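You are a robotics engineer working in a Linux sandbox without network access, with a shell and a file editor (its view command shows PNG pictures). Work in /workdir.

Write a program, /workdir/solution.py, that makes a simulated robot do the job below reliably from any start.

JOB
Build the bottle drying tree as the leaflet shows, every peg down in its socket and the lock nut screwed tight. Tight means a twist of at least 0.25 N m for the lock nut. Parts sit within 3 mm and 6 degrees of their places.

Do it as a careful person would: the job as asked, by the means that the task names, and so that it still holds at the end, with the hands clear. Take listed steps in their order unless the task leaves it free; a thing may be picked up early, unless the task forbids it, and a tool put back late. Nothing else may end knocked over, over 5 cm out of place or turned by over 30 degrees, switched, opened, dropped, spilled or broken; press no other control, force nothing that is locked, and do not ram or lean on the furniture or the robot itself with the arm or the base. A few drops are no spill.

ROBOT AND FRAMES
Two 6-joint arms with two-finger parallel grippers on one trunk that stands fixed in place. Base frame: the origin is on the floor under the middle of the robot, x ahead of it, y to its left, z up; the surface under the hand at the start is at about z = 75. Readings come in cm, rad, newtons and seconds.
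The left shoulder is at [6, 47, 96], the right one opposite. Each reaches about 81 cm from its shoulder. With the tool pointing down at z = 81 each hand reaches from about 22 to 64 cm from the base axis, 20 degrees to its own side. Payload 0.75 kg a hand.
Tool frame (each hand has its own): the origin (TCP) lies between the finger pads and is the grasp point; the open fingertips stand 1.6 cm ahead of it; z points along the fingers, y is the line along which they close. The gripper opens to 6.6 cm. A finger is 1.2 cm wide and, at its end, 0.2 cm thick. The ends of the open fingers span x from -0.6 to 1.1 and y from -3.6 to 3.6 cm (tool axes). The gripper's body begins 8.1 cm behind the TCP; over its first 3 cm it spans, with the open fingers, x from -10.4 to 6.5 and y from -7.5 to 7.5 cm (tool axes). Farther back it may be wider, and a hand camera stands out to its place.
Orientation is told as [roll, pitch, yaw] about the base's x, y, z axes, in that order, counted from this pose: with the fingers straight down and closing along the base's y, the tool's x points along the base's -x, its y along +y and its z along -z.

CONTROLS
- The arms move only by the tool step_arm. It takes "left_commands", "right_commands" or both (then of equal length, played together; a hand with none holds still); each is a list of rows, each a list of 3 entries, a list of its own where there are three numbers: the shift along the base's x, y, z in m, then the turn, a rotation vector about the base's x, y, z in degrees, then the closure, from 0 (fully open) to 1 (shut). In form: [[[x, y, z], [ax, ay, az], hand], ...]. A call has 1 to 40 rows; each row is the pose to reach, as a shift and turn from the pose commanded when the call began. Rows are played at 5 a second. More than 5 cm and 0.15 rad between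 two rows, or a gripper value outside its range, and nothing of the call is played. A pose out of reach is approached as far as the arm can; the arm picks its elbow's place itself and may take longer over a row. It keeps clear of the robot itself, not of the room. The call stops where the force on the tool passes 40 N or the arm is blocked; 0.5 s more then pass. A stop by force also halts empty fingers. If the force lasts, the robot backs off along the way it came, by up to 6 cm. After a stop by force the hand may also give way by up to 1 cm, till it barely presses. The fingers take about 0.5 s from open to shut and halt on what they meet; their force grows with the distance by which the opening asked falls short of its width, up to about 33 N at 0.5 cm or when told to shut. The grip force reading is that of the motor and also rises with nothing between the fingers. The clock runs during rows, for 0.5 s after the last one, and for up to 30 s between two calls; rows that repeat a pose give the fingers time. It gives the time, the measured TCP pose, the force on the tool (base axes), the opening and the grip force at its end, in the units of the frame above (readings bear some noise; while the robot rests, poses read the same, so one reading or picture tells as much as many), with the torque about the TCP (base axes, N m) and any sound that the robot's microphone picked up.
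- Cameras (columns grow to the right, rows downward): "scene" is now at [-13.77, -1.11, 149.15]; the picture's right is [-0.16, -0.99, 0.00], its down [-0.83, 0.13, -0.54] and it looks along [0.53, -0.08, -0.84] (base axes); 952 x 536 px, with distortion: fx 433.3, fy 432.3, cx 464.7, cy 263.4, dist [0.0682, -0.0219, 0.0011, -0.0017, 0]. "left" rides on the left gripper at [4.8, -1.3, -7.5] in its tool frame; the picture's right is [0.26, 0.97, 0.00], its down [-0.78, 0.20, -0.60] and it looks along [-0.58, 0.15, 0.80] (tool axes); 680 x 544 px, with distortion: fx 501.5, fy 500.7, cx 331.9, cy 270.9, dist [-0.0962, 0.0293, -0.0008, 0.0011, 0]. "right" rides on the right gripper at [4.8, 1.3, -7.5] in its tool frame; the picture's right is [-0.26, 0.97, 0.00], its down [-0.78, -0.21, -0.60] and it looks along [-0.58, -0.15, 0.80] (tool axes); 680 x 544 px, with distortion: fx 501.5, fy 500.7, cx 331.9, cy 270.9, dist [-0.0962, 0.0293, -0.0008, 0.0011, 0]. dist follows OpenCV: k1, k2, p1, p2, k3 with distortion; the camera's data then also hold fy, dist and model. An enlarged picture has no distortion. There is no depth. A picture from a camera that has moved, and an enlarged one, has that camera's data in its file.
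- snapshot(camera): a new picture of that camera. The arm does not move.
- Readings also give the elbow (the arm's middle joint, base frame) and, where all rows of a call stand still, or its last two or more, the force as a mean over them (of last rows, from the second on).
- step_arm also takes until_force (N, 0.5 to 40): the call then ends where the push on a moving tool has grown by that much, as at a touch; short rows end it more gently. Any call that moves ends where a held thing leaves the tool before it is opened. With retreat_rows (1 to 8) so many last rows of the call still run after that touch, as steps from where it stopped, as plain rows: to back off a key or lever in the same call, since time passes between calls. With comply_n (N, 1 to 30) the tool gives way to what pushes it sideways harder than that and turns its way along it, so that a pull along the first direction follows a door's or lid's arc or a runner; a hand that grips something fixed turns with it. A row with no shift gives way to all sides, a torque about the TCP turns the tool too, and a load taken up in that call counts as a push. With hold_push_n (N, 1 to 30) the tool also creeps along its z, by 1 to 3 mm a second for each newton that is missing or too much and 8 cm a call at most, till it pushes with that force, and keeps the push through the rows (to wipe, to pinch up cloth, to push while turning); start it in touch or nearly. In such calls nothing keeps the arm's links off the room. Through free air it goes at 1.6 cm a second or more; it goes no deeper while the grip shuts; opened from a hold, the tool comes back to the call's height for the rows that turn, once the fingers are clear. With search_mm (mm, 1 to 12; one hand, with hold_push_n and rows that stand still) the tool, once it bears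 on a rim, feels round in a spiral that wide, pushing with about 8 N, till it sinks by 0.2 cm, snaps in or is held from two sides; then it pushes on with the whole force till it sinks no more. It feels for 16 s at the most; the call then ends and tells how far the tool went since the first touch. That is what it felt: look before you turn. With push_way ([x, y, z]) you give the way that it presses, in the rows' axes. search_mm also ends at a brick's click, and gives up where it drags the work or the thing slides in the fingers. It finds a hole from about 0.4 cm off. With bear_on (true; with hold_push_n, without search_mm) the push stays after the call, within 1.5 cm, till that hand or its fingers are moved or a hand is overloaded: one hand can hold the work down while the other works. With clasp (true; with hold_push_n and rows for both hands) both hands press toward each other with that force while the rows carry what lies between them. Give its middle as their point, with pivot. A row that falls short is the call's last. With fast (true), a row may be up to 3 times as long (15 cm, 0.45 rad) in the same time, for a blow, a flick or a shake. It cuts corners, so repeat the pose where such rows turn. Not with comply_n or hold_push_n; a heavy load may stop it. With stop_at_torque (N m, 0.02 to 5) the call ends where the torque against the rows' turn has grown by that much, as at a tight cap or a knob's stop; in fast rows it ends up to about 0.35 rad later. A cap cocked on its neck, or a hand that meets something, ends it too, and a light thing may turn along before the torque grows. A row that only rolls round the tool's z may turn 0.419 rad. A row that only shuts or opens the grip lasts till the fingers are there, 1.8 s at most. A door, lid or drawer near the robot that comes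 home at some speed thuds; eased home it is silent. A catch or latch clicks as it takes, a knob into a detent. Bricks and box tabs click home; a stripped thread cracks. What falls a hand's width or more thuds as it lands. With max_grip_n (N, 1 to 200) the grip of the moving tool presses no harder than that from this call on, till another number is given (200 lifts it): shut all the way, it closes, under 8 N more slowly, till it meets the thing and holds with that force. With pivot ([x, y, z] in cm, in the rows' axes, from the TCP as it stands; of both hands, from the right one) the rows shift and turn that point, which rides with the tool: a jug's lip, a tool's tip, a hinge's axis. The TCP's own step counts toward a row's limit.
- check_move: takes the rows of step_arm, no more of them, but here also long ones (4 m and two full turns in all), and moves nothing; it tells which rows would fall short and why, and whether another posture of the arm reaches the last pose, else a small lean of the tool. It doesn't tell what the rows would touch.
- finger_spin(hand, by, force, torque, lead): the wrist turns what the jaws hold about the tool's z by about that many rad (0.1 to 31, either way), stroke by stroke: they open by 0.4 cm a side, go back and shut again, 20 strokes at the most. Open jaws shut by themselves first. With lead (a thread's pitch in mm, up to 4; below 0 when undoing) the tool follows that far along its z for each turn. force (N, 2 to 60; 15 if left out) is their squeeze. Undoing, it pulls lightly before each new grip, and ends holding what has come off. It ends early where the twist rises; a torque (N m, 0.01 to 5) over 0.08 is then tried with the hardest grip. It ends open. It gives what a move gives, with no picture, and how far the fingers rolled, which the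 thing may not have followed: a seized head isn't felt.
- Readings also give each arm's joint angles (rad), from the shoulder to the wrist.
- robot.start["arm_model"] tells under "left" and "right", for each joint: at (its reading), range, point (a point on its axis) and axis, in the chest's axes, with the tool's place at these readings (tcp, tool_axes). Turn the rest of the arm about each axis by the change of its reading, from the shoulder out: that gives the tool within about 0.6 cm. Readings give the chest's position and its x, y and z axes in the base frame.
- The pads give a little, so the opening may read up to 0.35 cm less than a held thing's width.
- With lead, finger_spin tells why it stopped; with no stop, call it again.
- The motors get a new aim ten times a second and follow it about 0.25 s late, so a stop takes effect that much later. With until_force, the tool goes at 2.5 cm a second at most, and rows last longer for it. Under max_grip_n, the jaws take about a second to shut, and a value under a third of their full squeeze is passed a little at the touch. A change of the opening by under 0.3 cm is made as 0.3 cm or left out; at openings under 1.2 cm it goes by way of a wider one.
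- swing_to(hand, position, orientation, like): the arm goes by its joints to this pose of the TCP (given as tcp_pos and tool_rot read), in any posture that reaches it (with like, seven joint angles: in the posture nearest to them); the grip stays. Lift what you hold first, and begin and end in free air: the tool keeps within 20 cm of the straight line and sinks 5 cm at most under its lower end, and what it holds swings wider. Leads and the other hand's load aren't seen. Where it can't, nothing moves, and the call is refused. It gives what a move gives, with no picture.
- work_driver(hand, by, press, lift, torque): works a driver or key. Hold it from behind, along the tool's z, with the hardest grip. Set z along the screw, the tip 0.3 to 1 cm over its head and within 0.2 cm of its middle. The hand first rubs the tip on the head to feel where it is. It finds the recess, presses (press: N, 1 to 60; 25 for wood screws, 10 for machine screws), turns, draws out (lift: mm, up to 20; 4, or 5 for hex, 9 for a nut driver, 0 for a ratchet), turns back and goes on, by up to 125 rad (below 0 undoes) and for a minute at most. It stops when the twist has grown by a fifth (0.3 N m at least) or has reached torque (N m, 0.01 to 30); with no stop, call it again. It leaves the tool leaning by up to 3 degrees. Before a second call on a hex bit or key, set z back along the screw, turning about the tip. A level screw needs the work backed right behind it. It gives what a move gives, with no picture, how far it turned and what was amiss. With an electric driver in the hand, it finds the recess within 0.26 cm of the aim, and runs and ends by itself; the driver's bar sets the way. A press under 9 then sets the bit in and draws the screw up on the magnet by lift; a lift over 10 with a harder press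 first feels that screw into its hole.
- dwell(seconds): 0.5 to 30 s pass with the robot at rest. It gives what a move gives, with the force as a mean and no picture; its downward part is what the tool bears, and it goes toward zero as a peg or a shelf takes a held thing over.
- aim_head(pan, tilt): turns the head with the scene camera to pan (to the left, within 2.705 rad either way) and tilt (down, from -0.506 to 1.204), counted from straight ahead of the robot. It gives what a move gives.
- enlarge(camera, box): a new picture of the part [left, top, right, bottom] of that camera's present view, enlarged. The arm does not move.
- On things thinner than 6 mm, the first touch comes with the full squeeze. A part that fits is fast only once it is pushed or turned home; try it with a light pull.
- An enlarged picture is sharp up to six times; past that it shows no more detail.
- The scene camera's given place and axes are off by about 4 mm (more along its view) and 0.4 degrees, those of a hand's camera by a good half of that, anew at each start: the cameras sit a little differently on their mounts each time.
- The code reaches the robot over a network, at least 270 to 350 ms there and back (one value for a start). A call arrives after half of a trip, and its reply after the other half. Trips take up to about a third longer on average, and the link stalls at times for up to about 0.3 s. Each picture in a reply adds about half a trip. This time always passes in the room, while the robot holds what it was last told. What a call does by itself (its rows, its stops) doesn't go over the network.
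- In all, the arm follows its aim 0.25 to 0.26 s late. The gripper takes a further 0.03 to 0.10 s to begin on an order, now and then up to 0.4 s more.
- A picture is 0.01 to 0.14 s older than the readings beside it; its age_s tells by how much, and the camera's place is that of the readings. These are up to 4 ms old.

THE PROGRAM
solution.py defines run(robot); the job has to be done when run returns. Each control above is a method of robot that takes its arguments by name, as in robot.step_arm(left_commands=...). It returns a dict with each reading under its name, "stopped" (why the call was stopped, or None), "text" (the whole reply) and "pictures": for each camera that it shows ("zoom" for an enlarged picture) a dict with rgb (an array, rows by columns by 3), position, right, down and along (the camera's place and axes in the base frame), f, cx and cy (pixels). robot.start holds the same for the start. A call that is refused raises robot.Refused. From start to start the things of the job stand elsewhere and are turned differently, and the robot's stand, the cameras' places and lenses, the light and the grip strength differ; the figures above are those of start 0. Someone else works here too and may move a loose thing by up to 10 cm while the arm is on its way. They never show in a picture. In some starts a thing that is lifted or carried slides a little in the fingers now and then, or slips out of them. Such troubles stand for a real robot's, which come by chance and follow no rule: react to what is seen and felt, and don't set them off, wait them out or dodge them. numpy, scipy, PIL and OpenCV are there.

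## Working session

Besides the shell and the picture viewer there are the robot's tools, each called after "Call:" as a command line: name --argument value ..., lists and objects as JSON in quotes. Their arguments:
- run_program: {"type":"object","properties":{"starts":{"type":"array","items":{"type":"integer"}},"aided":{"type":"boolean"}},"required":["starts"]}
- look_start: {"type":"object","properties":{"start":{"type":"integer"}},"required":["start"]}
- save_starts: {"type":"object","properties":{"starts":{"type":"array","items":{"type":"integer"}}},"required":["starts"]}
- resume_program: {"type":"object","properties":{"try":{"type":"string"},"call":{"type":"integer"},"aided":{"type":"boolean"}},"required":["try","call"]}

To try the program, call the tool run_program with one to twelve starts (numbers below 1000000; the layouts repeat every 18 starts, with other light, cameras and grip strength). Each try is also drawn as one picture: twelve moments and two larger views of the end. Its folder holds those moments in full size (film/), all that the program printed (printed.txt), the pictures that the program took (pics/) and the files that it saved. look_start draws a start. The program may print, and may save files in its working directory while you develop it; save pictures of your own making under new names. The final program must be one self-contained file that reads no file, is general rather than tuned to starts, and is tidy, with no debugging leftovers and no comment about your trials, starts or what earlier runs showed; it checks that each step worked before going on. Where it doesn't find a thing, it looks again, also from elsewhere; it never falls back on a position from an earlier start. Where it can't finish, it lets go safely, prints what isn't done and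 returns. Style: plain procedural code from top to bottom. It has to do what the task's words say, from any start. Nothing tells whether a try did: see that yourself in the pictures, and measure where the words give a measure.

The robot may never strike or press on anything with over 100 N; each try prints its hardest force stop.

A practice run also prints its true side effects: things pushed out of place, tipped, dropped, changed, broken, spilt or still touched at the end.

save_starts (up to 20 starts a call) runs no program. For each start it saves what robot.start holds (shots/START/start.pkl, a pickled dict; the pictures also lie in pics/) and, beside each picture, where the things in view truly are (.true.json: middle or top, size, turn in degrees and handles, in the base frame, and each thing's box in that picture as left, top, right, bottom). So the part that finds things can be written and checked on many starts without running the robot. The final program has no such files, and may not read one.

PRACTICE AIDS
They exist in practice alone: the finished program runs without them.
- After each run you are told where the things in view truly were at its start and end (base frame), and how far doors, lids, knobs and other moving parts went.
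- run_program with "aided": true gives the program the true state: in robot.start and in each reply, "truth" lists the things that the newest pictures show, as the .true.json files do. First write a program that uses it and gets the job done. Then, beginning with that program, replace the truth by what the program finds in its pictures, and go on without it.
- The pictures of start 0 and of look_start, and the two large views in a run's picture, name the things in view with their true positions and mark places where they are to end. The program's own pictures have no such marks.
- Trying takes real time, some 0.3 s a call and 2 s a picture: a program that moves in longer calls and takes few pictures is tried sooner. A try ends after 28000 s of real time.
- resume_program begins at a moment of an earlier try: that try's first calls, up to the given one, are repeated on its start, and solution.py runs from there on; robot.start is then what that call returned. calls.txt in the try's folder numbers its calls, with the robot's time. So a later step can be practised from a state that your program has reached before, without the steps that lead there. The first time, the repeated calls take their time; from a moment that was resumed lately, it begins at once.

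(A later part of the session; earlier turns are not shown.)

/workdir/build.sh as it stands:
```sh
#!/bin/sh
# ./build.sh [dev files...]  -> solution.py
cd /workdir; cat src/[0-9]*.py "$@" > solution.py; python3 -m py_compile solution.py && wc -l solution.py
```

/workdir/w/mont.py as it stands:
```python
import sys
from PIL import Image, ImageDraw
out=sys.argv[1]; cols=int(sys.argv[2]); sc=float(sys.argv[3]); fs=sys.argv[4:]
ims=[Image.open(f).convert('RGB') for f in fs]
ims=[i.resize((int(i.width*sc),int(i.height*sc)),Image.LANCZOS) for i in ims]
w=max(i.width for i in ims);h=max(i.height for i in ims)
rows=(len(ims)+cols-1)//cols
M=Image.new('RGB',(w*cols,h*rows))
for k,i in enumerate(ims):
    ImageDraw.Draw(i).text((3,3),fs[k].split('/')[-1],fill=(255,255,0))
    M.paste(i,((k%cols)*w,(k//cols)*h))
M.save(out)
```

```bash
cd /workdir; for s in 228 224 217 218 219; do echo == $s; grep -E "FIND_SLIDE|QUARTER|TROUBLE|REJECTED|TURNED|SLIP_ON|REPLY" runs/035_start$s/log.txt | cut -c1-170; done; echo; grep -E "LOOK_AT_HELD|PRESS|SLIP_ON|PLAN_SLEEVE|\] fit" runs/035_start219/log.txt | head -48 | cut -c1-200
```

```text
== 228
[   96   140]   REJECTED
[   96   148] FIND_SLIDE nut 0.67 pads [ 0.05  0.01  3.32 54.88] cpu 3.6
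[  120   181] TROUBLE Trouble('the lock nut has slid in the fingers')
[  166   258]   REJECTED
[  166   270] FIND_SLIDE nut 0.72 pads [ 0.04 -0.    2.76 52.86] cpu 3.7
== 224
[  123   175] TROUBLE Trouble('the lock nut has slid in the fingers')
== 217
[  114   159]   REJECTED
[  114   168] FIND_SLIDE ring 0.85 pads [-0.02 -0.15  2.73 55.11] cpu 2.2
[  140   202] TROUBLE Trouble('the spacer ring has slid in the fingers')
[  220   338] SLIP_ON True cpu 0.1
== 218
[  108   166]   REJECTED
[  108   173] FIND_SLIDE ring 0.81 pads [ 0.1  -0.02  1.42 54.52] cpu 2.4
[  128   207] SLIP_ON True cpu 0.1
[  183   312] SLIP_ON True cpu 0.1
[  233   414] TURNED level 9 tilt 50 stretch 55.3 asked -57 got -44 eff 0.78 shift [-2.22 -0.92] moved [-2.05 -0.31] base [55.45 -5.77 76.38] -44.4
[  328   614] TROUBLE Trouble('test stop')
[  365   673] QUARTER_SCORES [0.14 0.13 1.33 0.09] cpu 0.7
[  409   836] TURNED level 9 tilt 50 stretch 55.8 asked -94 got -67 eff 0.71 shift [-1.7 -1.7] moved [-1.61 -1.8 ] base [52.39 -8.3  76.3 ] -130.1
[  507  1123] TROUBLE Trouble('test stop')
[  544  1195] QUARTER_SCORES [0.66 1.2  0.64 0.13] cpu 1.1
[  589  1357] TURNED level 9 tilt 45 stretch 54.7 asked -103 got -79 eff 0.77 shift [-1.13 -1.13] moved [-0.48 -2.01] base [ 50.96 -10.71  76.31] 132.4
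[  635  1486]   REJECTED
[  705  1730] TROUBLE Trouble('test stop')
[  743  1764] QUARTER_SCORES [1.17 0.77 0.8  0.76] cpu 1.2
[  792  1839] TURNED level 9 tilt 45 stretch 54.3 asked -109 got -105 eff 0.96 shift [-1.7  1.7] moved [-1.76  1.8 ] base [50.26 -9.36 76.31] 20.5
== 219
[  151   220] SLIP_ON False cpu 0.1
[  170   262] SLIP_ON False cpu 0.1
[  187   288] TROUBLE Trouble('the spacer ring does not go over the post')
[  294   457] SLIP_ON True cpu 0.1
[  359   586] TROUBLE Trouble('the red hub has slid in the fingers')
[  384   634]   REJECTED
[  384   637]   REJECTED
[  391   648] TROUBLE Trouble('the red hub is not where it was')
[  461   802] SLIP_ON True cpu 0.1
[  507   921]   REJECTED
[  507   938] FIND_SLIDE long 0.87 pads [-0.01  0.01 11.5   9.96] cpu 5.8
[  604  1237] TURNED level 9 tilt 30 stretch 49.0 asked -71 got -75 eff 1.05 shift [-0.92  2.22] moved [0.15 1.77] base [ 47.36 -13.19  76.3 ] -74.4

[   26    47] fit 2 surprise 5.1 cam 0.98,4.02 | base 0.84/3100 d0.31,0.6 ring 0.96/177 d0.26,0.1 ring 0.57/362 d0.27,0.1 ring 0.02/280 d0.25,0.1 red 0.80/681 d0.28,0.1 green 0.81/530 d0.25,0.1 long 1
[   30    51] fit 3 surprise 4.7 cam 0.28,0.50 | base 0.78/3071 d0.21,0.7 ring 0.89/223 d0.18,0.1 red 0.82/524 d0.18,0.1 red 0.72/392 d0.20,0.1 green 0.78/447 d0.19,0.1 long 0.79/152 d0.23,0.1
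[   35    57] fit 4 surprise 3.0 cam 0.19,0.31 | base 0.87/3011 d0.15,0.6 ring 0.89/311 d0.13,0.1 red 0.82/436 d0.13,0.1 long 0.99/284 d0.17,0.1 long 0.98/177 d0.17,0.1
[   49    75] fit 5 surprise 5.7 cam 0.55,3.16 | base 0.88/3128 d0.22,0.5 red 0.84/1055 d0.26,0.1 long 0.96/195 d0.18,0.1
[   53    83] fit 6 surprise 4.9 cam 0.28,0.41 | base 0.88/3009 d0.19,1.3 ring 0.97/405 d0.20,0.1 red 0.60/428 d0.21,0.0
[   59    89] fit 7 surprise 4.3 cam 0.18,0.52 | base 0.87/2997 d0.21,0.8 red 0.89/899 d0.26,0.2 long 0.83/189 d0.16,0.2 long 0.95/180 d0.14,0.2 long 0.93/171 d0.14,0.2 long 0.92/164 d0.12,0.2 long 0.
[   73   103] PLAN_SLEEVE ring [ 31.21 -25.72  76.12] az -69 tilt 55 down [-1.42  1.57  5.56] cpu 3.3
[   84   117] fit 8 surprise 8.4 cam 0.19,0.28 | ring 0.89/249 d0.21,0.1 ring 0.83/476 d0.21,0.1 red 0.92/850 d0.22,0.0 ring 0.81/812 d0.30,0.2
[  108   150] fit 9 surprise 8.8 cam 0.13,0.24 0.14,0.05 | base 0.89/4297 nut 0.87/495 ring 0.92/631 d0.11,0.2 ring 0.97/358 d0.10,0.3 red 0.83/270 green 0.92/161 ring 0.76/1835 d0.20,2.0
[  137   189] fit 10 surprise 4.4 cam 0.06,0.25 0.07,0.11 | base 0.73/1381 ring 0.95/267 red 0.76/613 red 0.75/378 green 0.80/396 ring 0.79/1123 d0.12,1.2
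[  146   206] PRESS [ 0.07  0.01 21.59 -0.35 -0.2   0.15] F [0.0, 2.5, 6.6] cpu 0.0
[  150   218] PRESS [-0.05 -0.01 21.09  0.31  0.09 -0.04] F [-5.5, -4.3, 7.8] cpu 0.0
[  151   220] SLIP_ON False cpu 0.1
[  156   231] fit 11 surprise 15.4 cam 0.06,0.16 0.09,0.11 | base 0.69/1343 ring 0.94/269 red 0.76/615 red 0.75/371 green 0.81/387 ring 0.77/662 d0.32,2.5
[  163   239] PRESS [-0.1   0.07 21.41 -0.12  0.21  0.09] F [-3.8, -1.6, 4.9] cpu 0.0
[  167   252] PRESS [-0.22  0.03 20.49  0.6   0.31 -0.02] F [-1.2, 4.1, 6.2] cpu 0.0
[  170   262] PRESS [-0.19  0.17 19.91 -0.28 -0.07  0.05] F [-5.8, -1.2, 13.8] cpu 0.0
[  170   262] SLIP_ON False cpu 0.1
[  212   328] PLAN_SLEEVE ring [ 31.5  -25.5   76.15] az -68 tilt 55 down [-1.42  1.57  5.56] cpu 2.9
[  223   340] fit 13 surprise 3.9 cam 0.08,0.24 | base 0.84/187 ring 0.87/303 ring 0.84/476 red 0.90/854 ring 0.83/826 d0.15,0.1
[  251   388] fit 14 surprise 6.7 cam 0.05,0.16 0.02,0.02 | base 0.88/4291 nut 0.90/452 ring 0.91/637 ring 0.97/407 ring 0.74/1891 d0.17,2.8
[  251   388] fit 14 surprise 5.7 cam 0.05,0.16 0.02,0.02 | base 0.88/4315 nut 0.90/449 ring 0.91/637 ring 0.97/407 ring 0.75/1875 d0.14,1.6
[  279   432] fit 15 surprise 3.8 cam 0.05,0.16 0.08,0.09 | base 0.72/1306 ring 0.95/267 red 0.79/611 red 0.75/377 green 0.81/434 ring 0.78/1122 d0.07,1.5
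[  287   442] PRESS [-0.12  0.04 21.    0.14  0.11  0.12] F [-2.7, -3.9, 1.8] cpu 0.0
[  291   450] PRESS [-0.12 -0.01 20.37  0.87  0.72  0.09] F [2.5, 5.2, 6.6] cpu 0.0
[  294   457] PRESS [-0.05  0.05 18.64  0.83  0.46 -0.06] F [-2.1, 1.3, 5.4] cpu 0.0
[  294   457] SLIP_ON True cpu 0.1
[  310   491] fit 16 surprise 3.6 cam 0.05,0.04 0.05,0.04 0.01,0.01 | base 0.89/8426 ring 0.88/716 red 0.81/309 red 0.79/543 green 0.82/433 long 0.90/189 long 0.94/361 ring 0.92/810
[  310   491] PLAN_SLEEVE red [ 53.94 -34.54  76.07] az -45 tilt 40 down [-2.9  0.   8.8] cpu 0.7
[  321   504] fit 17 surprise 1.5 cam 0.05,0.13 | green 0.85/1187 red 0.86/1562
[  343   556] fit 18 surprise 27.2 cam 0.02,0.02 0.04,0.04 | red 0.22/2633 d1.35,13.7
[  343   557] fit 18 surprise 45.2 cam 0.05,0.03 0.06,0.07 | red 0.36/2440 d1.23,3.5
[  343   557] fit 18 surprise 53.3 cam 0.06,0.04 0.07,0.08 | red 0.83/2410 d1.30,0.7
[  376   619] PLAN_SLEEVE red [ 53.86 -34.65  76.15] az -45 tilt 30 down [-2.76  1.57 10.35] cpu 0.3
[  384   634] fit 20 surprise 0.5 cam 0.03,0.05 | green 0.88/1229 red 0.03/1989
[  384   634] fit 20 surprise 0.5 cam 0.03,0.05 | green 0.88/1229 red 0.04/1989
[  384   634] fit 20 surprise 0.5 cam 0.03,0.05 | green 0.89/1229 red 0.03/1989
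[  384   636] fit 21 surprise 5.2 cam 0.04,0.06 | green 0.87/1228 red 0.08/1951 d0.52,10.2
[  384   637] fit 21 surprise 0.6 cam 0.04,0.06 | green 0.88/1228 red 0.02/2054 d0.23,1.3
[  384   637] fit 21 surprise 5.0 cam 0.04,0.06 | green 0.87/1228 red 0.08/1942 d0.54,10.1
[  417   686] PLAN_SLEEVE red [ 47.18 -38.75  76.13] az 134 tilt 30 down [-2.76  4.71 10.35] cpu 0.3
[  427   708] fit 23 surprise 4.6 cam 0.15,0.16 | base 0.95/1140 nut 0.72/258 ring 0.90/455 ring 0.93/158 red 0.81/441 red 0.87/2093
[  447   756] fit 24 surprise 3.6 cam 0.06,0.08 0.02,0.07 | base 0.84/994 red 0.87/600 green 0.81/553 long 0.93/157 long 0.81/210 long 0.64/180 long 0.95/159 long 0.98/243 long 0.98/198 long 1.00/150 
[  454   773] PRESS [ 0.01 -0.05 21.24  0.07 -0.35 -0.12] F [5.0, 3.7, 6.6] cpu 0.0
[  458   790] PRESS [-0.22 -0.18 19.96  1.26  1.14 -0.07] F [-5.0, -4.7, 0.0] cpu 0.0
[  461   802] PRESS [-0.1  -0.09 18.57  0.54  0.32  0.01] F [1.5, 1.4, 8.4] cpu 0.0
[  461   802] SLIP_ON True cpu 0.1
[  474   847] fit 25 surprise 3.4 cam 0.02,0.04 0.01,0.04 0.02,0.01 | base 0.88/7705 ring 0.93/581 ring 0.89/272 red 0.86/200 green 0.85/553 long 0.90/157 long 0.98/296 red 0.83/3070
```

```bash
cd /workdir && rm -rf bak/src_l && cp -r src bak/src_l && ./build.sh && awk 'length>120' solution.py | wc -l && grep -n -E "open\(|pickle|log\(|DBG|START" solution.py; python - <<'E'
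import ast,re
s=open('/workdir/solution.py').read(); t=ast.parse(s)
names=[n.name for n in t.body if isinstance(n,(ast.FunctionDef,ast.ClassDef))]
print('unused',[n for n in names if len(re.findall(r'\b'+n+r'\b',s))<2],'dupes',[n for n in set(names) if names.count(n)>1])
E
cp solution.py bak/solution_036.py
```

```text
2160 solution.py
0
unused [] dupes []
```

Call:
run_program --starts '[307,309,310,312,314,315,317,318,320,322]' --aided false

```text
start 307: the program ran to its end; ended at 2497 s after 1057 calls; force stops 0; side effects: none; picture: runs/036_start307/film.png
truly, at the start (base frame, cm): spacer ring middle [31.1, -12.2, 77.2], turned -19.0 degrees; peg hub middle [54.0, -24.8, 78.5], turned -90.0 degrees; long peg middle [49.0, 29.2, 81.9], turned -90.0 degrees; long peg middle [49.0, 24.8, 81.9], turned -90.0 degrees; long peg middle [49.0, 20.4, 81.9], turned -90.0 degrees; long peg middle [49.0, 16.0, 81.9], turned -90.0 degrees; spacer ring middle [45.5, -25.6, 77.2], turned -110.0 degrees; peg hub middle [52.8, -40.6, 78.5], turned -134.0 degrees; long peg middle [54.5, 29.2, 81.9], turned -90.0 degrees; long peg middle [54.5, 24.8, 81.9], turned -90.0 degrees; long peg middle [54.5, 20.4, 81.9], turned -90.0 degrees; long peg middle [54.5, 16.0, 81.9], turned -90.0 degrees; spacer ring middle [30.2, -31.5, 77.2], turned 123.0 degrees; peg hub middle [36.7, -42.2, 78.5], turned 93.0 degrees; short peg middle [39.5, 29.2, 80.2], turned -90.0 degrees; short peg middle [39.5, 24.8, 80.2], turned -90.0 degrees
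truly, at the end (base frame, cm): spacer ring middle [45.5, -10.5, 85.8], turned 146.0 degrees; peg hub middle [45.6, -10.5, 82.5], turned 146.0 degrees; long peg middle [50.7, -13.9, 85.7], turned 65.0 degrees; long peg middle [49.0, -5.4, 85.7], turned 174.0 degrees; long peg middle [40.4, -7.1, 85.7], turned -96.0 degrees; long peg middle [46.7, -16.5, 92.3], turned 39.0 degrees; spacer ring middle [45.6, -10.5, 79.2], turned 146.0 degrees; peg hub middle [45.5, -10.5, 89.1], turned 56.0 degrees; long peg middle [42.1, -15.6, 85.7], turned -43.0 degrees; long peg middle [51.6, -9.3, 92.3], turned 129.0 degrees; long peg middle [44.4, -4.4, 92.3], turned -141.0 degrees; long peg middle [39.5, -11.7, 92.3], turned -51.0 degrees; spacer ring middle [45.5, -10.5, 92.4], turned -34.0 degrees; peg hub middle [45.5, -10.5, 95.7], turned -124.0 degrees; short peg middle [48.4, -6.3, 97.5], turned 174.0 degrees; short peg middle [41.3, -7.6, 97.5], turned -96.0 degrees
Step 1: the spacer ring does not go over the post.
The tree is built and its lock nut is tight.

start 309: the program ran to its end; ended at 2461 s after 1071 calls; force stops 0; side effects: none; picture: runs/036_start309/film.png
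truly, at the start (base frame, cm): spacer ring middle [41.0, -33.5, 77.2], turned 178.0 degrees; peg hub middle [54.0, -34.8, 78.5], turned -90.0 degrees; long peg middle [49.0, 19.2, 81.9], turned -90.0 degrees; long peg middle [49.0, 14.8, 81.9], turned -90.0 degrees; long peg middle [49.0, 10.4, 81.9], turned -90.0 degrees; long peg middle [49.0, 6.0, 81.9], turned -90.0 degrees; spacer ring middle [29.9, -32.8, 77.2], turned -101.0 degrees; peg hub middle [61.6, -49.4, 78.5], turned 75.0 degrees; long peg middle [54.5, 19.2, 81.9], turned -90.0 degrees; long peg middle [54.5, 14.8, 81.9], turned -90.0 degrees; long peg middle [54.5, 10.4, 81.9], turned -90.0 degrees; long peg middle [54.5, 6.0, 81.9], turned -90.0 degrees; spacer ring middle [31.5, -25.7, 77.2], turned 111.0 degrees; peg hub middle [36.9, -46.7, 78.5], turned -112.0 degrees; short peg middle [39.5, 19.2, 80.2], turned -90.0 degrees; short peg middle [39.5, 14.8, 80.2], turned -90.0 degrees
truly, at the end (base frame, cm): spacer ring middle [46.7, -10.4, 85.8], turned 36.0 degrees; peg hub middle [46.7, -10.4, 82.5], turned 126.0 degrees; long peg middle [51.6, -6.8, 85.7], turned 154.0 degrees; long peg middle [50.3, -15.4, 85.7], turned 64.0 degrees; long peg middle [41.7, -14.0, 85.7], turned 135.0 degrees; long peg middle [52.7, -11.5, 92.3], turned -25.0 degrees; spacer ring middle [46.6, -10.4, 92.4], turned -145.0 degrees; peg hub middle [46.7, -10.4, 89.1], turned 125.0 degrees; long peg middle [43.1, -5.4, 85.7], turned 45.0 degrees; long peg middle [45.6, -16.5, 92.3], turned 161.0 degrees; long peg middle [47.8, -4.4, 92.3], turned -114.0 degrees; long peg middle [40.6, -9.3, 92.3], turned -128.0 degrees; spacer ring middle [46.7, -10.4, 79.2], turned -54.0 degrees; peg hub middle [46.7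, -10.5, 95.7], turned 35.0 degrees; short peg middle [42.5, -13.4, 97.5], turned -5.0 degrees; short peg middle [49.6, -14.6, 97.5], turned 85.0 degrees
The tree is built and its lock nut is tight.

start 310: the program ran to its end; ended at 2297 s after 958 calls; force stops 0; side effects: none; picture: runs/036_start310/film.png
truly, at the start (base frame, cm): spacer ring middle [52.1, -42.7, 77.2], turned -14.0 degrees; peg hub middle [54.0, -24.8, 78.5], turned -90.0 degrees; long peg middle [49.0, 29.2, 81.9], turned -90.0 degrees; long peg middle [49.0, 24.8, 81.9], turned -90.0 degrees; long peg middle [49.0, 20.4, 81.9], turned -90.0 degrees; long peg middle [49.0, 16.0, 81.9], turned -90.0 degrees; spacer ring middle [28.6, -32.1, 77.2], turned 63.0 degrees; peg hub middle [41.2, -31.5, 78.5], turned 174.0 degrees; long peg middle [54.5, 29.2, 81.9], turned -90.0 degrees; long peg middle [54.5, 24.8, 81.9], turned -90.0 degrees; long peg middle [54.5, 20.4, 81.9], turned -90.0 degrees; long peg middle [54.5, 16.0, 81.9], turned -90.0 degrees; spacer ring middle [45.6, -41.5, 77.2], turned 40.0 degrees; peg hub middle [35.0, -43.0, 78.5], turned -16.0 degrees; short peg middle [39.5, 29.2, 80.2], turned -90.0 degrees; short peg middle [39.5, 24.8, 80.2], turned -90.0 degrees
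truly, at the end (base frame, cm): spacer ring middle [47.0, -9.0, 79.2], turned 139.0 degrees; peg hub middle [46.9, -9.0, 82.5], turned -131.0 degrees; long peg middle [51.0, -4.4, 85.7], turned 167.0 degrees; long peg middle [42.3, -4.9, 85.7], turned -103.0 degrees; long peg middle [42.9, -13.6, 85.7], turned -13.0 degrees; long peg middle [53.1, -8.7, 92.3], turned 121.0 degrees; spacer ring middle [47.0, -9.0, 92.4], turned -41.0 degrees; peg hub middle [47.0, -9.0, 89.1], turned -42.0 degrees; long peg middle [51.6, -13.0, 85.7], turned 58.0 degrees; long peg middle [46.6, -2.9, 92.3], turned -149.0 degrees; long peg middle [40.8, -9.4, 92.3], turned -59.0 degrees; long peg middle [47.3, -15.2, 92.3], turned -127.0 degrees; spacer ring middle [46.9, -9.0, 85.8], turned 138.0 degrees; peg hub middle [47.0, -9.0, 95.7], turned 48.0 degrees; short peg middle [50.4, -5.3, 97.5], turned 166.0 degrees; short peg middle [43.2, -5.6, 97.5], turned -104.0 degrees
The tree is built and its lock nut is tight.

start 312: the program ran to its end; ended at 2181 s after 949 calls; force stops 0; side effects: none; picture: runs/036_start312/film.png
truly, at the start (base frame, cm): spacer ring middle [51.2, -45.3, 76.6], turned 65.0 degrees; peg hub middle [64.0, -24.8, 78.5], turned -90.0 degrees; long peg middle [59.0, 29.2, 81.9], turned -90.0 degrees; long peg middle [59.0, 24.8, 81.9], turned -90.0 degrees; long peg middle [59.0, 20.4, 81.9], turned -90.0 degrees; long peg middle [59.0, 16.0, 81.9], turned -90.0 degrees; spacer ring middle [45.0, -23.8, 77.2], turned -90.0 degrees; peg hub middle [64.9, -39.1, 78.5], turned -36.0 degrees; long peg middle [64.5, 29.2, 81.9], turned -90.0 degrees; long peg middle [64.5, 24.8, 81.9], turned -90.0 degrees; long peg middle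 [64.5, 20.4, 81.9], turned -90.0 degrees; long peg middle [64.5, 16.0, 81.9], turned -90.0 degrees; spacer ring middle [40.3, -32.3, 77.2], turned 110.0 degrees; peg hub middle [49.0, -35.8, 78.5], turned -90.0 degrees; short peg middle [49.5, 29.2, 80.2], turned -90.0 degrees; short peg middle [49.5, 24.8, 80.2], turned -90.0 degrees
truly, at the end (base frame, cm): spacer ring middle [49.1, -8.7, 85.8], turned 46.0 degrees; peg hub middle [49.1, -8.7, 95.7], turned 45.0 degrees; long peg middle [44.7, -4.5, 85.7], turned 95.0 degrees; long peg middle [44.8, -13.2, 85.7], turned 6.0 degrees; long peg middle [53.5, -13.1, 85.7], turned 73.0 degrees; long peg middle [55.3, -8.7, 92.3], turned 82.0 degrees; spacer ring middle [49.1, -8.7, 79.2], turned -44.0 degrees; peg hub middle [49.1, -8.8, 89.1], turned -44.0 degrees; long peg middle [53.4, -4.4, 85.7], turned 145.0 degrees; long peg middle [49.0, -2.6, 92.3], turned -130.0 degrees; long peg middle [42.9, -8.8, 92.3], turned -62.0 degrees; long peg middle [49.2, -14.9, 92.3], turned 29.0 degrees; spacer ring middle [49.1, -8.7, 92.4], turned 136.0 degrees; peg hub middle [49.1, -8.8, 82.5], turned -44.0 degrees; short peg middle [45.5, -12.4, 97.5], turned -17.0 degrees; short peg middle [52.7, -12.3, 97.5], turned 73.0 degrees
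The tree is built and its lock nut is tight.

start 314: the program ran to its end; ended at 2572 s after 1122 calls; force stops 0; side effects: none; picture: runs/036_start314/film.png
truly, at the start (base frame, cm): spacer ring middle [43.4, -45.8, 76.0], turned 6.0 degrees; peg hub middle [56.4, -26.1, 78.5], turned -174.0 degrees; long peg middle [54.0, 29.2, 81.9], turned -90.0 degrees; long peg middle [54.0, 24.8, 81.9], turned -90.0 degrees; long peg middle [54.0, 20.4, 81.9], turned -90.0 degrees; long peg middle [54.0, 16.0, 81.9], turned -90.0 degrees; spacer ring middle [45.2, -21.5, 77.2], turned 100.0 degrees; peg hub middle [56.6, -45.7, 77.7], turned -52.0 degrees; long peg middle [59.5, 29.2, 81.9], turned -90.0 degrees; long peg middle [59.5, 24.8, 81.9], turned -90.0 degrees; long peg middle [59.5, 20.4, 81.9], turned -90.0 degrees; long peg middle [59.5, 16.0, 81.9], turned -90.0 degrees; spacer ring middle [34.8, -14.5, 77.2], turned 23.0 degrees; peg hub middle [36.8, -33.0, 78.5], turned 4.0 degrees; short peg middle [44.5, 29.2, 80.2], turned -90.0 degrees; short peg middle [44.5, 24.8, 80.2], turned -90.0 degrees
truly, at the end (base frame, cm): spacer ring middle [46.9, -8.7, 79.2], turned 102.0 degrees; peg hub middle [46.9, -8.7, 95.7], turned -167.0 degrees; long peg middle [48.4, -14.7, 85.7], turned -158.0 degrees; long peg middle [52.9, -7.3, 85.7], turned 131.0 degrees; long peg middle [45.5, -2.7, 85.7], turned -139.0 degrees; long peg middle [43.7, -14.0, 92.3], turned -162.0 degrees; spacer ring middle [46.9, -8.7, 92.4], turned 12.0 degrees; peg hub middle [46.9, -8.7, 89.1], turned 13.0 degrees; long peg middle [40.9, -10.2, 85.7], turned 131.0 degrees; long peg middle [52.1, -12.0, 92.3], turned -131.0 degrees; long peg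 middle [50.2, -3.5, 92.3], turned 17.0 degrees; long peg middle [41.7, -5.5, 92.3], turned 134.0 degrees; spacer ring middle [46.9, -8.7, 85.8], turned 102.0 degrees; peg hub middle [46.9, -8.7, 82.5], turned -166.0 degrees; short peg middle [48.1, -13.7, 97.5], turned 41.0 degrees; short peg middle [42.0, -9.9, 97.5], turned -49.0 degrees
The tree is built and its lock nut is tight.

start 315: the program ran to its end; ended at 2416 s after 1006 calls; force stops 0; side effects: none; picture: runs/036_start315/film.png
truly, at the start (base frame, cm): spacer ring middle [44.3, -21.9, 77.2], turned -54.0 degrees; peg hub middle [54.0, -19.8, 78.5], turned -90.0 degrees; long peg middle [49.0, 34.2, 81.9], turned -90.0 degrees; long peg middle [49.0, 29.8, 81.9], turned -90.0 degrees; long peg middle [49.0, 25.4, 81.9], turned -90.0 degrees; long peg middle [49.0, 21.0, 81.9], turned -90.0 degrees; spacer ring middle [44.3, -31.9, 77.2], turned 25.0 degrees; peg hub middle [55.2, -35.1, 78.5], turned 6.0 degrees; long peg middle [54.5, 34.2, 81.9], turned -90.0 degrees; long peg middle [54.5, 29.8, 81.9], turned -90.0 degrees; long peg middle [54.5, 25.4, 81.9], turned -90.0 degrees; long peg middle [54.5, 21.0, 81.9], turned -90.0 degrees; spacer ring middle [30.6, -16.6, 77.2], turned 95.0 degrees; peg hub middle [32.1, -29.9, 78.5], turned 165.0 degrees; short peg middle [39.5, 34.2, 80.2], turned -90.0 degrees; short peg middle [39.5, 29.8, 80.2], turned -90.0 degrees
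truly, at the end (base frame, cm): spacer ring middle [47.4, -8.5, 79.2], turned -135.0 degrees; peg hub middle [47.4, -8.5, 95.7], turned -47.0 degrees; long peg middle [52.0, -4.4, 85.7], turned 141.0 degrees; long peg middle [43.3, -3.9, 85.7], turned -129.0 degrees; long peg middle [42.8, -12.6, 85.7], turned -20.0 degrees; long peg middle [47.2, -14.6, 92.3], turned 26.0 degrees; spacer ring middle [47.4, -8.5, 92.4], turned -137.0 degrees; peg hub middle [47.4, -8.5, 89.1], turned 133.0 degrees; long peg middle [51.5, -13.0, 85.7], turned 51.0 degrees; long peg middle [53.5, -8.6, 92.3], turned 97.0 degrees; long peg middle [47.6, -2.3, 92.3], turned 26.0 degrees; long peg middle [41.2, -8.3, 92.3], turned -64.0 degrees; spacer ring middle [47.4, -8.5, 85.8], turned -137.0 degrees; peg hub middle [47.4, -8.5, 82.5], turned -48.0 degrees; short peg middle [44.0, -4.8, 97.5], turned -139.0 degrees; short peg middle [50.9, -12.2, 97.5], turned 71.0 degrees
The tree is built and its lock nut is tight.

start 317: the program ran to its end; ended at 2304 s after 957 calls; force stops 0; side effects: none; picture: runs/036_start317/film.png
truly, at the start (base frame, cm): spacer ring middle [38.8, -29.7, 77.2], turned -82.0 degrees; peg hub middle [59.0, -24.8, 78.5], turned -90.0 degrees; long peg middle [54.0, 29.2, 81.9], turned -90.0 degrees; long peg middle [54.0, 24.8, 81.9], turned -90.0 degrees; long peg middle [54.0, 20.4, 81.9], turned -90.0 degrees; long peg middle [54.0, 16.0, 81.9], turned -90.0 degrees; spacer ring middle [42.0, -20.3, 77.2], turned -80.0 degrees; peg hub middle [66.6, -38.1, 78.5], turned 83.0 degrees; long peg middle [59.5, 29.2, 81.9], turned -90.0 degrees; long peg middle [59.5, 24.8, 81.9], turned -90.0 degrees; long peg middle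 [59.5, 20.4, 81.9], turned -90.0 degrees; long peg middle [59.5, 16.0, 81.9], turned -90.0 degrees; spacer ring middle [35.3, -17.2, 77.2], turned 28.0 degrees; peg hub middle [43.4, -42.2, 78.5], turned 28.0 degrees; short peg middle [44.5, 29.2, 80.2], turned -90.0 degrees; short peg middle [44.5, 24.8, 80.2], turned -90.0 degrees
truly, at the end (base frame, cm): spacer ring middle [47.2, -9.8, 92.4], turned -25.0 degrees; peg hub middle [47.2, -9.8, 95.7], turned 65.0 degrees; long peg middle [49.7, -4.1, 85.7], turned 165.0 degrees; long peg middle [41.5, -7.3, 85.7], turned -86.0 degrees; long peg middle [44.6, -15.4, 85.7], turned 4.0 degrees; long peg middle [52.9, -7.6, 92.3], turned 138.0 degrees; spacer ring middle [47.2, -9.8, 85.8], turned 66.0 degrees; peg hub middle [47.2, -9.8, 89.1], turned -25.0 degrees; long peg middle [52.8, -12.3, 85.7], turned -86.0 degrees; long peg middle [45.0, -4.0, 92.3], turned -132.0 degrees; long peg middle [41.4, -11.9, 92.3], turned 160.0 degrees; long peg middle [49.3, -15.5, 92.3], turned 48.0 degrees; spacer ring middle [47.1, -9.8, 79.2], turned -24.0 degrees; peg hub middle [47.1, -9.8, 82.5], turned -114.0 degrees; short peg middle [51.8, -11.9, 97.5], turned 114.0 degrees; short peg middle [45.0, -14.4, 97.5], turned 3.0 degrees
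The tree is built and its lock nut is tight.

start 318: the program ran to its end; ended at 2399 s after 1049 calls; force stops 0; side effects: none; picture: runs/036_start318/film.png
truly, at the start (base frame, cm): spacer ring middle [46.3, -40.2, 76.6], turned -180.0 degrees; peg hub middle [59.0, -19.8, 78.5], turned -90.0 degrees; long peg middle [54.0, 34.2, 81.9], turned -90.0 degrees; long peg middle [54.0, 29.8, 81.9], turned -90.0 degrees; long peg middle [54.0, 25.4, 81.9], turned -90.0 degrees; long peg middle [54.0, 21.0, 81.9], turned -90.0 degrees; spacer ring middle [41.7, -15.8, 77.2], turned 43.0 degrees; peg hub middle [66.5, -34.3, 78.5], turned -56.0 degrees; long peg middle [59.5, 34.2, 81.9], turned -90.0 degrees; long peg middle [59.5, 29.8, 81.9], turned -90.0 degrees; long peg middle [59.5, 25.4, 81.9], turned -90.0 degrees; long peg middle [59.5, 21.0, 81.9], turned -90.0 degrees; spacer ring middle [33.6, -11.0, 77.2], turned 144.0 degrees; peg hub middle [36.9, -31.2, 78.5], turned -78.0 degrees; short peg middle [44.5, 34.2, 80.2], turned -90.0 degrees; short peg middle [44.5, 29.8, 80.2], turned -90.0 degrees
truly, at the end (base frame, cm): spacer ring middle [47.4, -8.7, 79.2], turned 125.0 degrees; peg hub middle [47.4, -8.7, 95.7], turned -55.0 degrees; long peg middle [50.9, -13.8, 85.7], turned -136.0 degrees; long peg middle [52.4, -5.2, 85.7], turned 134.0 degrees; long peg middle [43.8, -3.7, 85.7], turned -117.0 degrees; long peg middle [42.3, -12.3, 85.7], turned -27.0 degrees; spacer ring middle [47.3, -8.7, 85.8], turned 35.0 degrees; peg hub middle [47.4, -8.7, 89.1], turned 36.0 degrees; long peg middle [46.4, -14.8, 92.3], turned 0.0 degrees; long peg middle [53.4, -9.7, 92.3], turned 90.0 degrees; long peg middle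 [48.4, -2.7, 92.3], turned -161.0 degrees; long peg middle [41.3, -7.8, 92.3], turned 130.0 degrees; spacer ring middle [47.4, -8.7, 92.4], turned -146.0 degrees; peg hub middle [47.3, -8.7, 82.5], turned 125.0 degrees; short peg middle [44.5, -4.6, 97.5], turned -136.0 degrees; short peg middle [51.5, -5.9, 97.5], turned 152.0 degrees
The tree is built and its lock nut is tight.

start 320: the program ran to its end; ended at 2360 s after 1000 calls; force stops 0; side effects: none; picture: runs/036_start320/film.png
truly, at the start (base frame, cm): spacer ring middle [35.3, -26.6, 77.2], turned 16.0 degrees; peg hub middle [54.0, -24.8, 78.5], turned -90.0 degrees; long peg middle [49.0, 29.2, 81.9], turned -90.0 degrees; long peg middle [49.0, 24.8, 81.9], turned -90.0 degrees; long peg middle [49.0, 20.4, 81.9], turned -90.0 degrees; long peg middle [49.0, 16.0, 81.9], turned -90.0 degrees; spacer ring middle [29.4, -33.3, 77.2], turned -2.0 degrees; peg hub middle [60.2, -38.9, 78.5], turned -154.0 degrees; long peg middle [54.5, 29.2, 81.9], turned -90.0 degrees; long peg middle [54.5, 24.8, 81.9], turned -90.0 degrees; long peg middle [54.5, 20.4, 81.9], turned -90.0 degrees; long peg middle [54.5, 16.0, 81.9], turned -90.0 degrees; spacer ring middle [34.6, -20.5, 77.2], turned 81.0 degrees; peg hub middle [40.1, -42.7, 78.5], turned -8.0 degrees; short peg middle [39.5, 29.2, 80.2], turned -90.0 degrees; short peg middle [39.5, 24.8, 80.2], turned -90.0 degrees
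truly, at the end (base frame, cm): spacer ring middle [47.1, -9.3, 85.8], turned -61.0 degrees; peg hub middle [47.0, -9.3, 95.7], turned 28.0 degrees; long peg middle [52.5, -6.5, 85.7], turned 145.0 degrees; long peg middle [44.2, -3.8, 85.7], turned -125.0 degrees; long peg middle [52.9, -11.1, 92.3], turned -79.0 degrees; long peg middle [49.9, -14.8, 85.7], turned 55.0 degrees; spacer ring middle [47.0, -9.3, 92.4], turned 28.0 degrees; peg hub middle [47.0, -9.3, 89.1], turned 119.0 degrees; long peg middle [41.6, -12.1, 85.7], turned -54.0 degrees; long peg middle [48.8, -3.4, 92.3], turned 11.0 degrees; long peg middle [41.1, -7.6, 92.3], turned -79.0 degrees; long peg middle [45.3, -15.2, 92.3], turned 11.0 degrees; spacer ring middle [47.1, -9.3, 79.2], turned 28.0 degrees; peg hub middle [47.1, -9.3, 82.5], turned -62.0 degrees; short peg middle [42.6, -11.7, 97.5], turned -34.0 degrees; short peg middle [44.6, -4.9, 97.5], turned -124.0 degrees
The tree is built and its lock nut is tight.

start 322: the program ran to its end; ended at 2497 s after 1055 calls; force stops 0; side effects: none; picture: runs/036_start322/film.png
truly, at the start (base frame, cm): spacer ring middle [30.9, -20.3, 77.2], turned 170.0 degrees; peg hub middle [52.6, -32.7, 78.5], turned 87.0 degrees; long peg middle [49.0, 19.2, 81.9], turned -90.0 degrees; long peg middle [49.0, 14.8, 81.9], turned -90.0 degrees; long peg middle [49.0, 10.4, 81.9], turned -90.0 degrees; long peg middle [49.0, 6.0, 81.9], turned -90.0 degrees; spacer ring middle [61.5, -45.9, 77.2], turned 18.0 degrees; peg hub middle [44.3, -44.6, 78.5], turned 19.0 degrees; long peg middle [54.5, 19.2, 81.9], turned -90.0 degrees; long peg middle [54.5, 14.8, 81.9], turned -90.0 degrees; long peg middle [54.5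, 10.4, 81.9], turned -90.0 degrees; long peg middle [54.5, 6.0, 81.9], turned -90.0 degrees; spacer ring middle [43.5, -54.5, 76.7], turned -9.0 degrees; peg hub middle [32.4, -51.4, 78.5], turned -106.0 degrees; short peg middle [39.5, 19.2, 80.2], turned -90.0 degrees; short peg middle [39.5, 14.8, 80.2], turned -90.0 degrees
truly, at the end (base frame, cm): spacer ring middle [47.1, -9.3, 92.4], turned -32.0 degrees; peg hub middle [47.1, -9.2, 82.5], turned 58.0 degrees; long peg middle [41.9, -6.0, 85.7], turned -94.0 degrees; long peg middle [50.3, -4.0, 85.7], turned 176.0 degrees; long peg middle [52.3, -12.5, 85.7], turned -72.0 degrees; long peg middle [53.1, -8.0, 92.3], turned -69.0 degrees; spacer ring middle [47.1, -9.3, 79.2], turned -122.0 degrees; peg hub middle [47.1, -9.3, 89.1], turned -33.0 degrees; long peg middle [43.9, -14.5, 85.7], turned 157.0 degrees; long peg middle [48.3, -15.3, 92.3], turned 39.0 degrees; long peg middle [45.8, -3.2, 92.3], turned 3.0 degrees; long peg middle [41.0, -10.5, 92.3], turned -106.0 degrees; spacer ring middle [47.1, -9.3, 85.8], turned -32.0 degrees; peg hub middle [47.1, -9.3, 95.7], turned -122.0 degrees; short peg middle [44.4, -13.5, 97.5], turned 175.0 degrees; short peg middle [51.4, -12.0, 97.5], turned 107.0 degrees
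The tree is built and its lock nut is tight.
```

```bash
cd /workdir && cmp solution.py runs/036_start307/solution.py && echo same; L=""; R=""; for d in runs/036_*; do l=$(ls $d/pics | grep '_left.png' | sort -n | tail -1); r=$(ls $d/pics | grep '_right.png' | sort -n | tail -1); s=${d##*start}; cp $d/pics/$l w/end_${s}_left.png; cp $d/pics/$r w/end_${s}_right.png; done; python w/mont.py w/a.png 4 0.65 w/end_3*_left.png; python w/mont.py w/b.png 4 0.65 w/end_3*_right.png; ls runs/036_start307/film; python -c "
from PIL import Image;import glob
print([Image.open(f).size for f in sorted(glob.glob('/workdir/runs/036_start307/film/*.png'))[-2:]])"
```

```text
same
00_0s.png
01_66s.png
02_126s.png
03_223s.png
04_355s.png
05_543s.png
06_889s.png
07_1096s.png
08_1348s.png
09_1661s.png
10_2046s.png
11_2497s.png
[(640, 400), (640, 400)]
```

View /workdir/w/a.png

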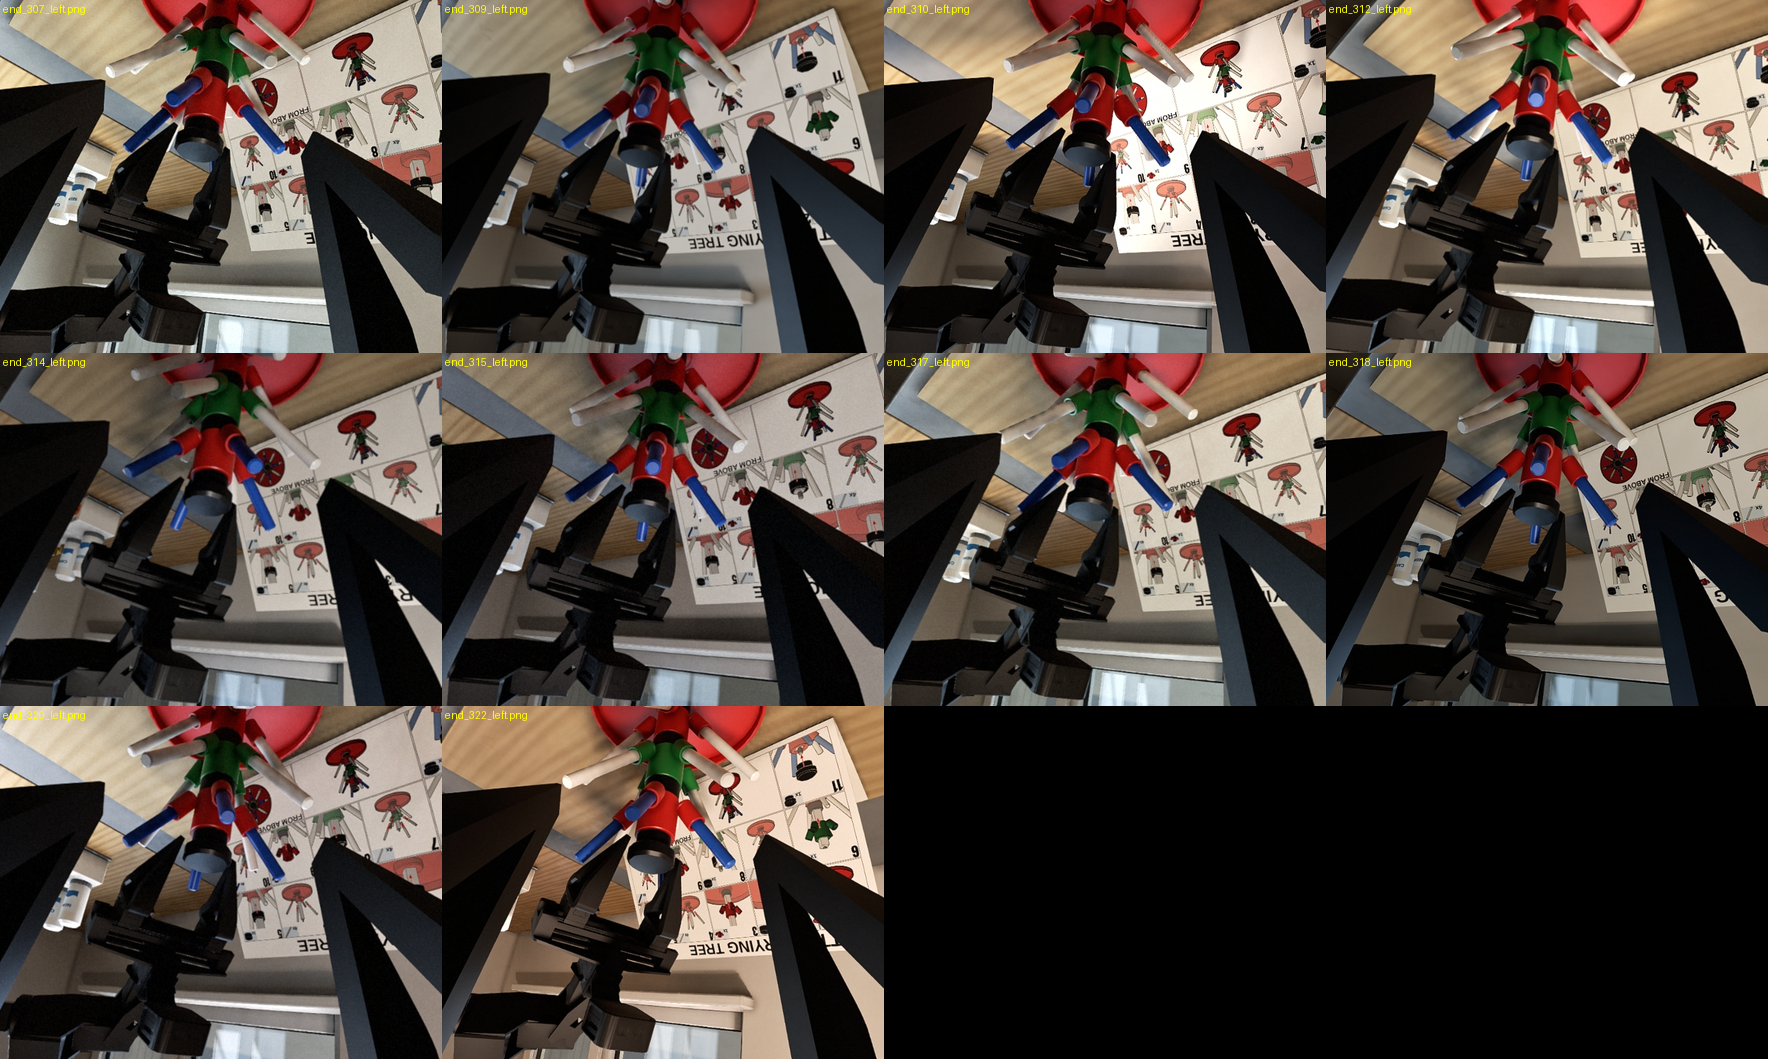

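View /workdir/w/b.png

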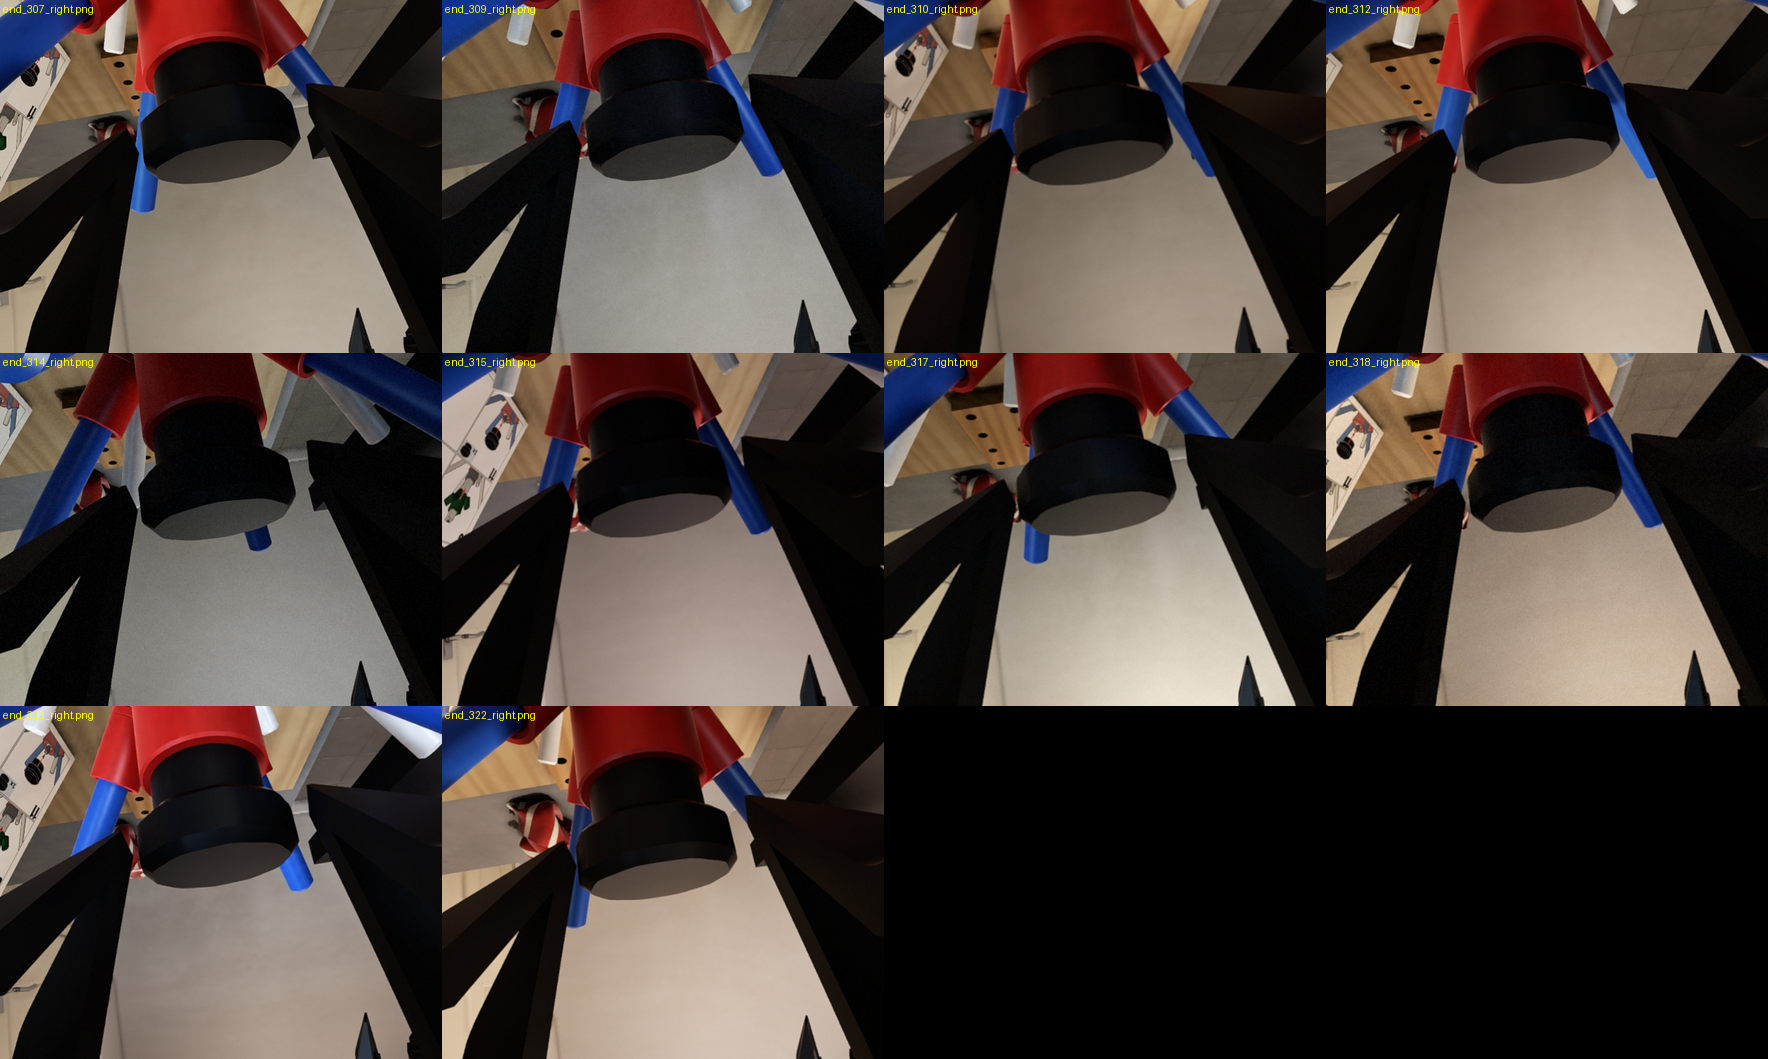

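```bash
cd /workdir && cmp solution.py bak/solution_036.py && echo identical && python3 -m py_compile solution.py && echo compiles && wc -l solution.py && grep -nE "open\(|pickle|imread|imwrite|np\.load|truth" solution.py | head
```

```text
identical
compiles
2160 solution.py
```

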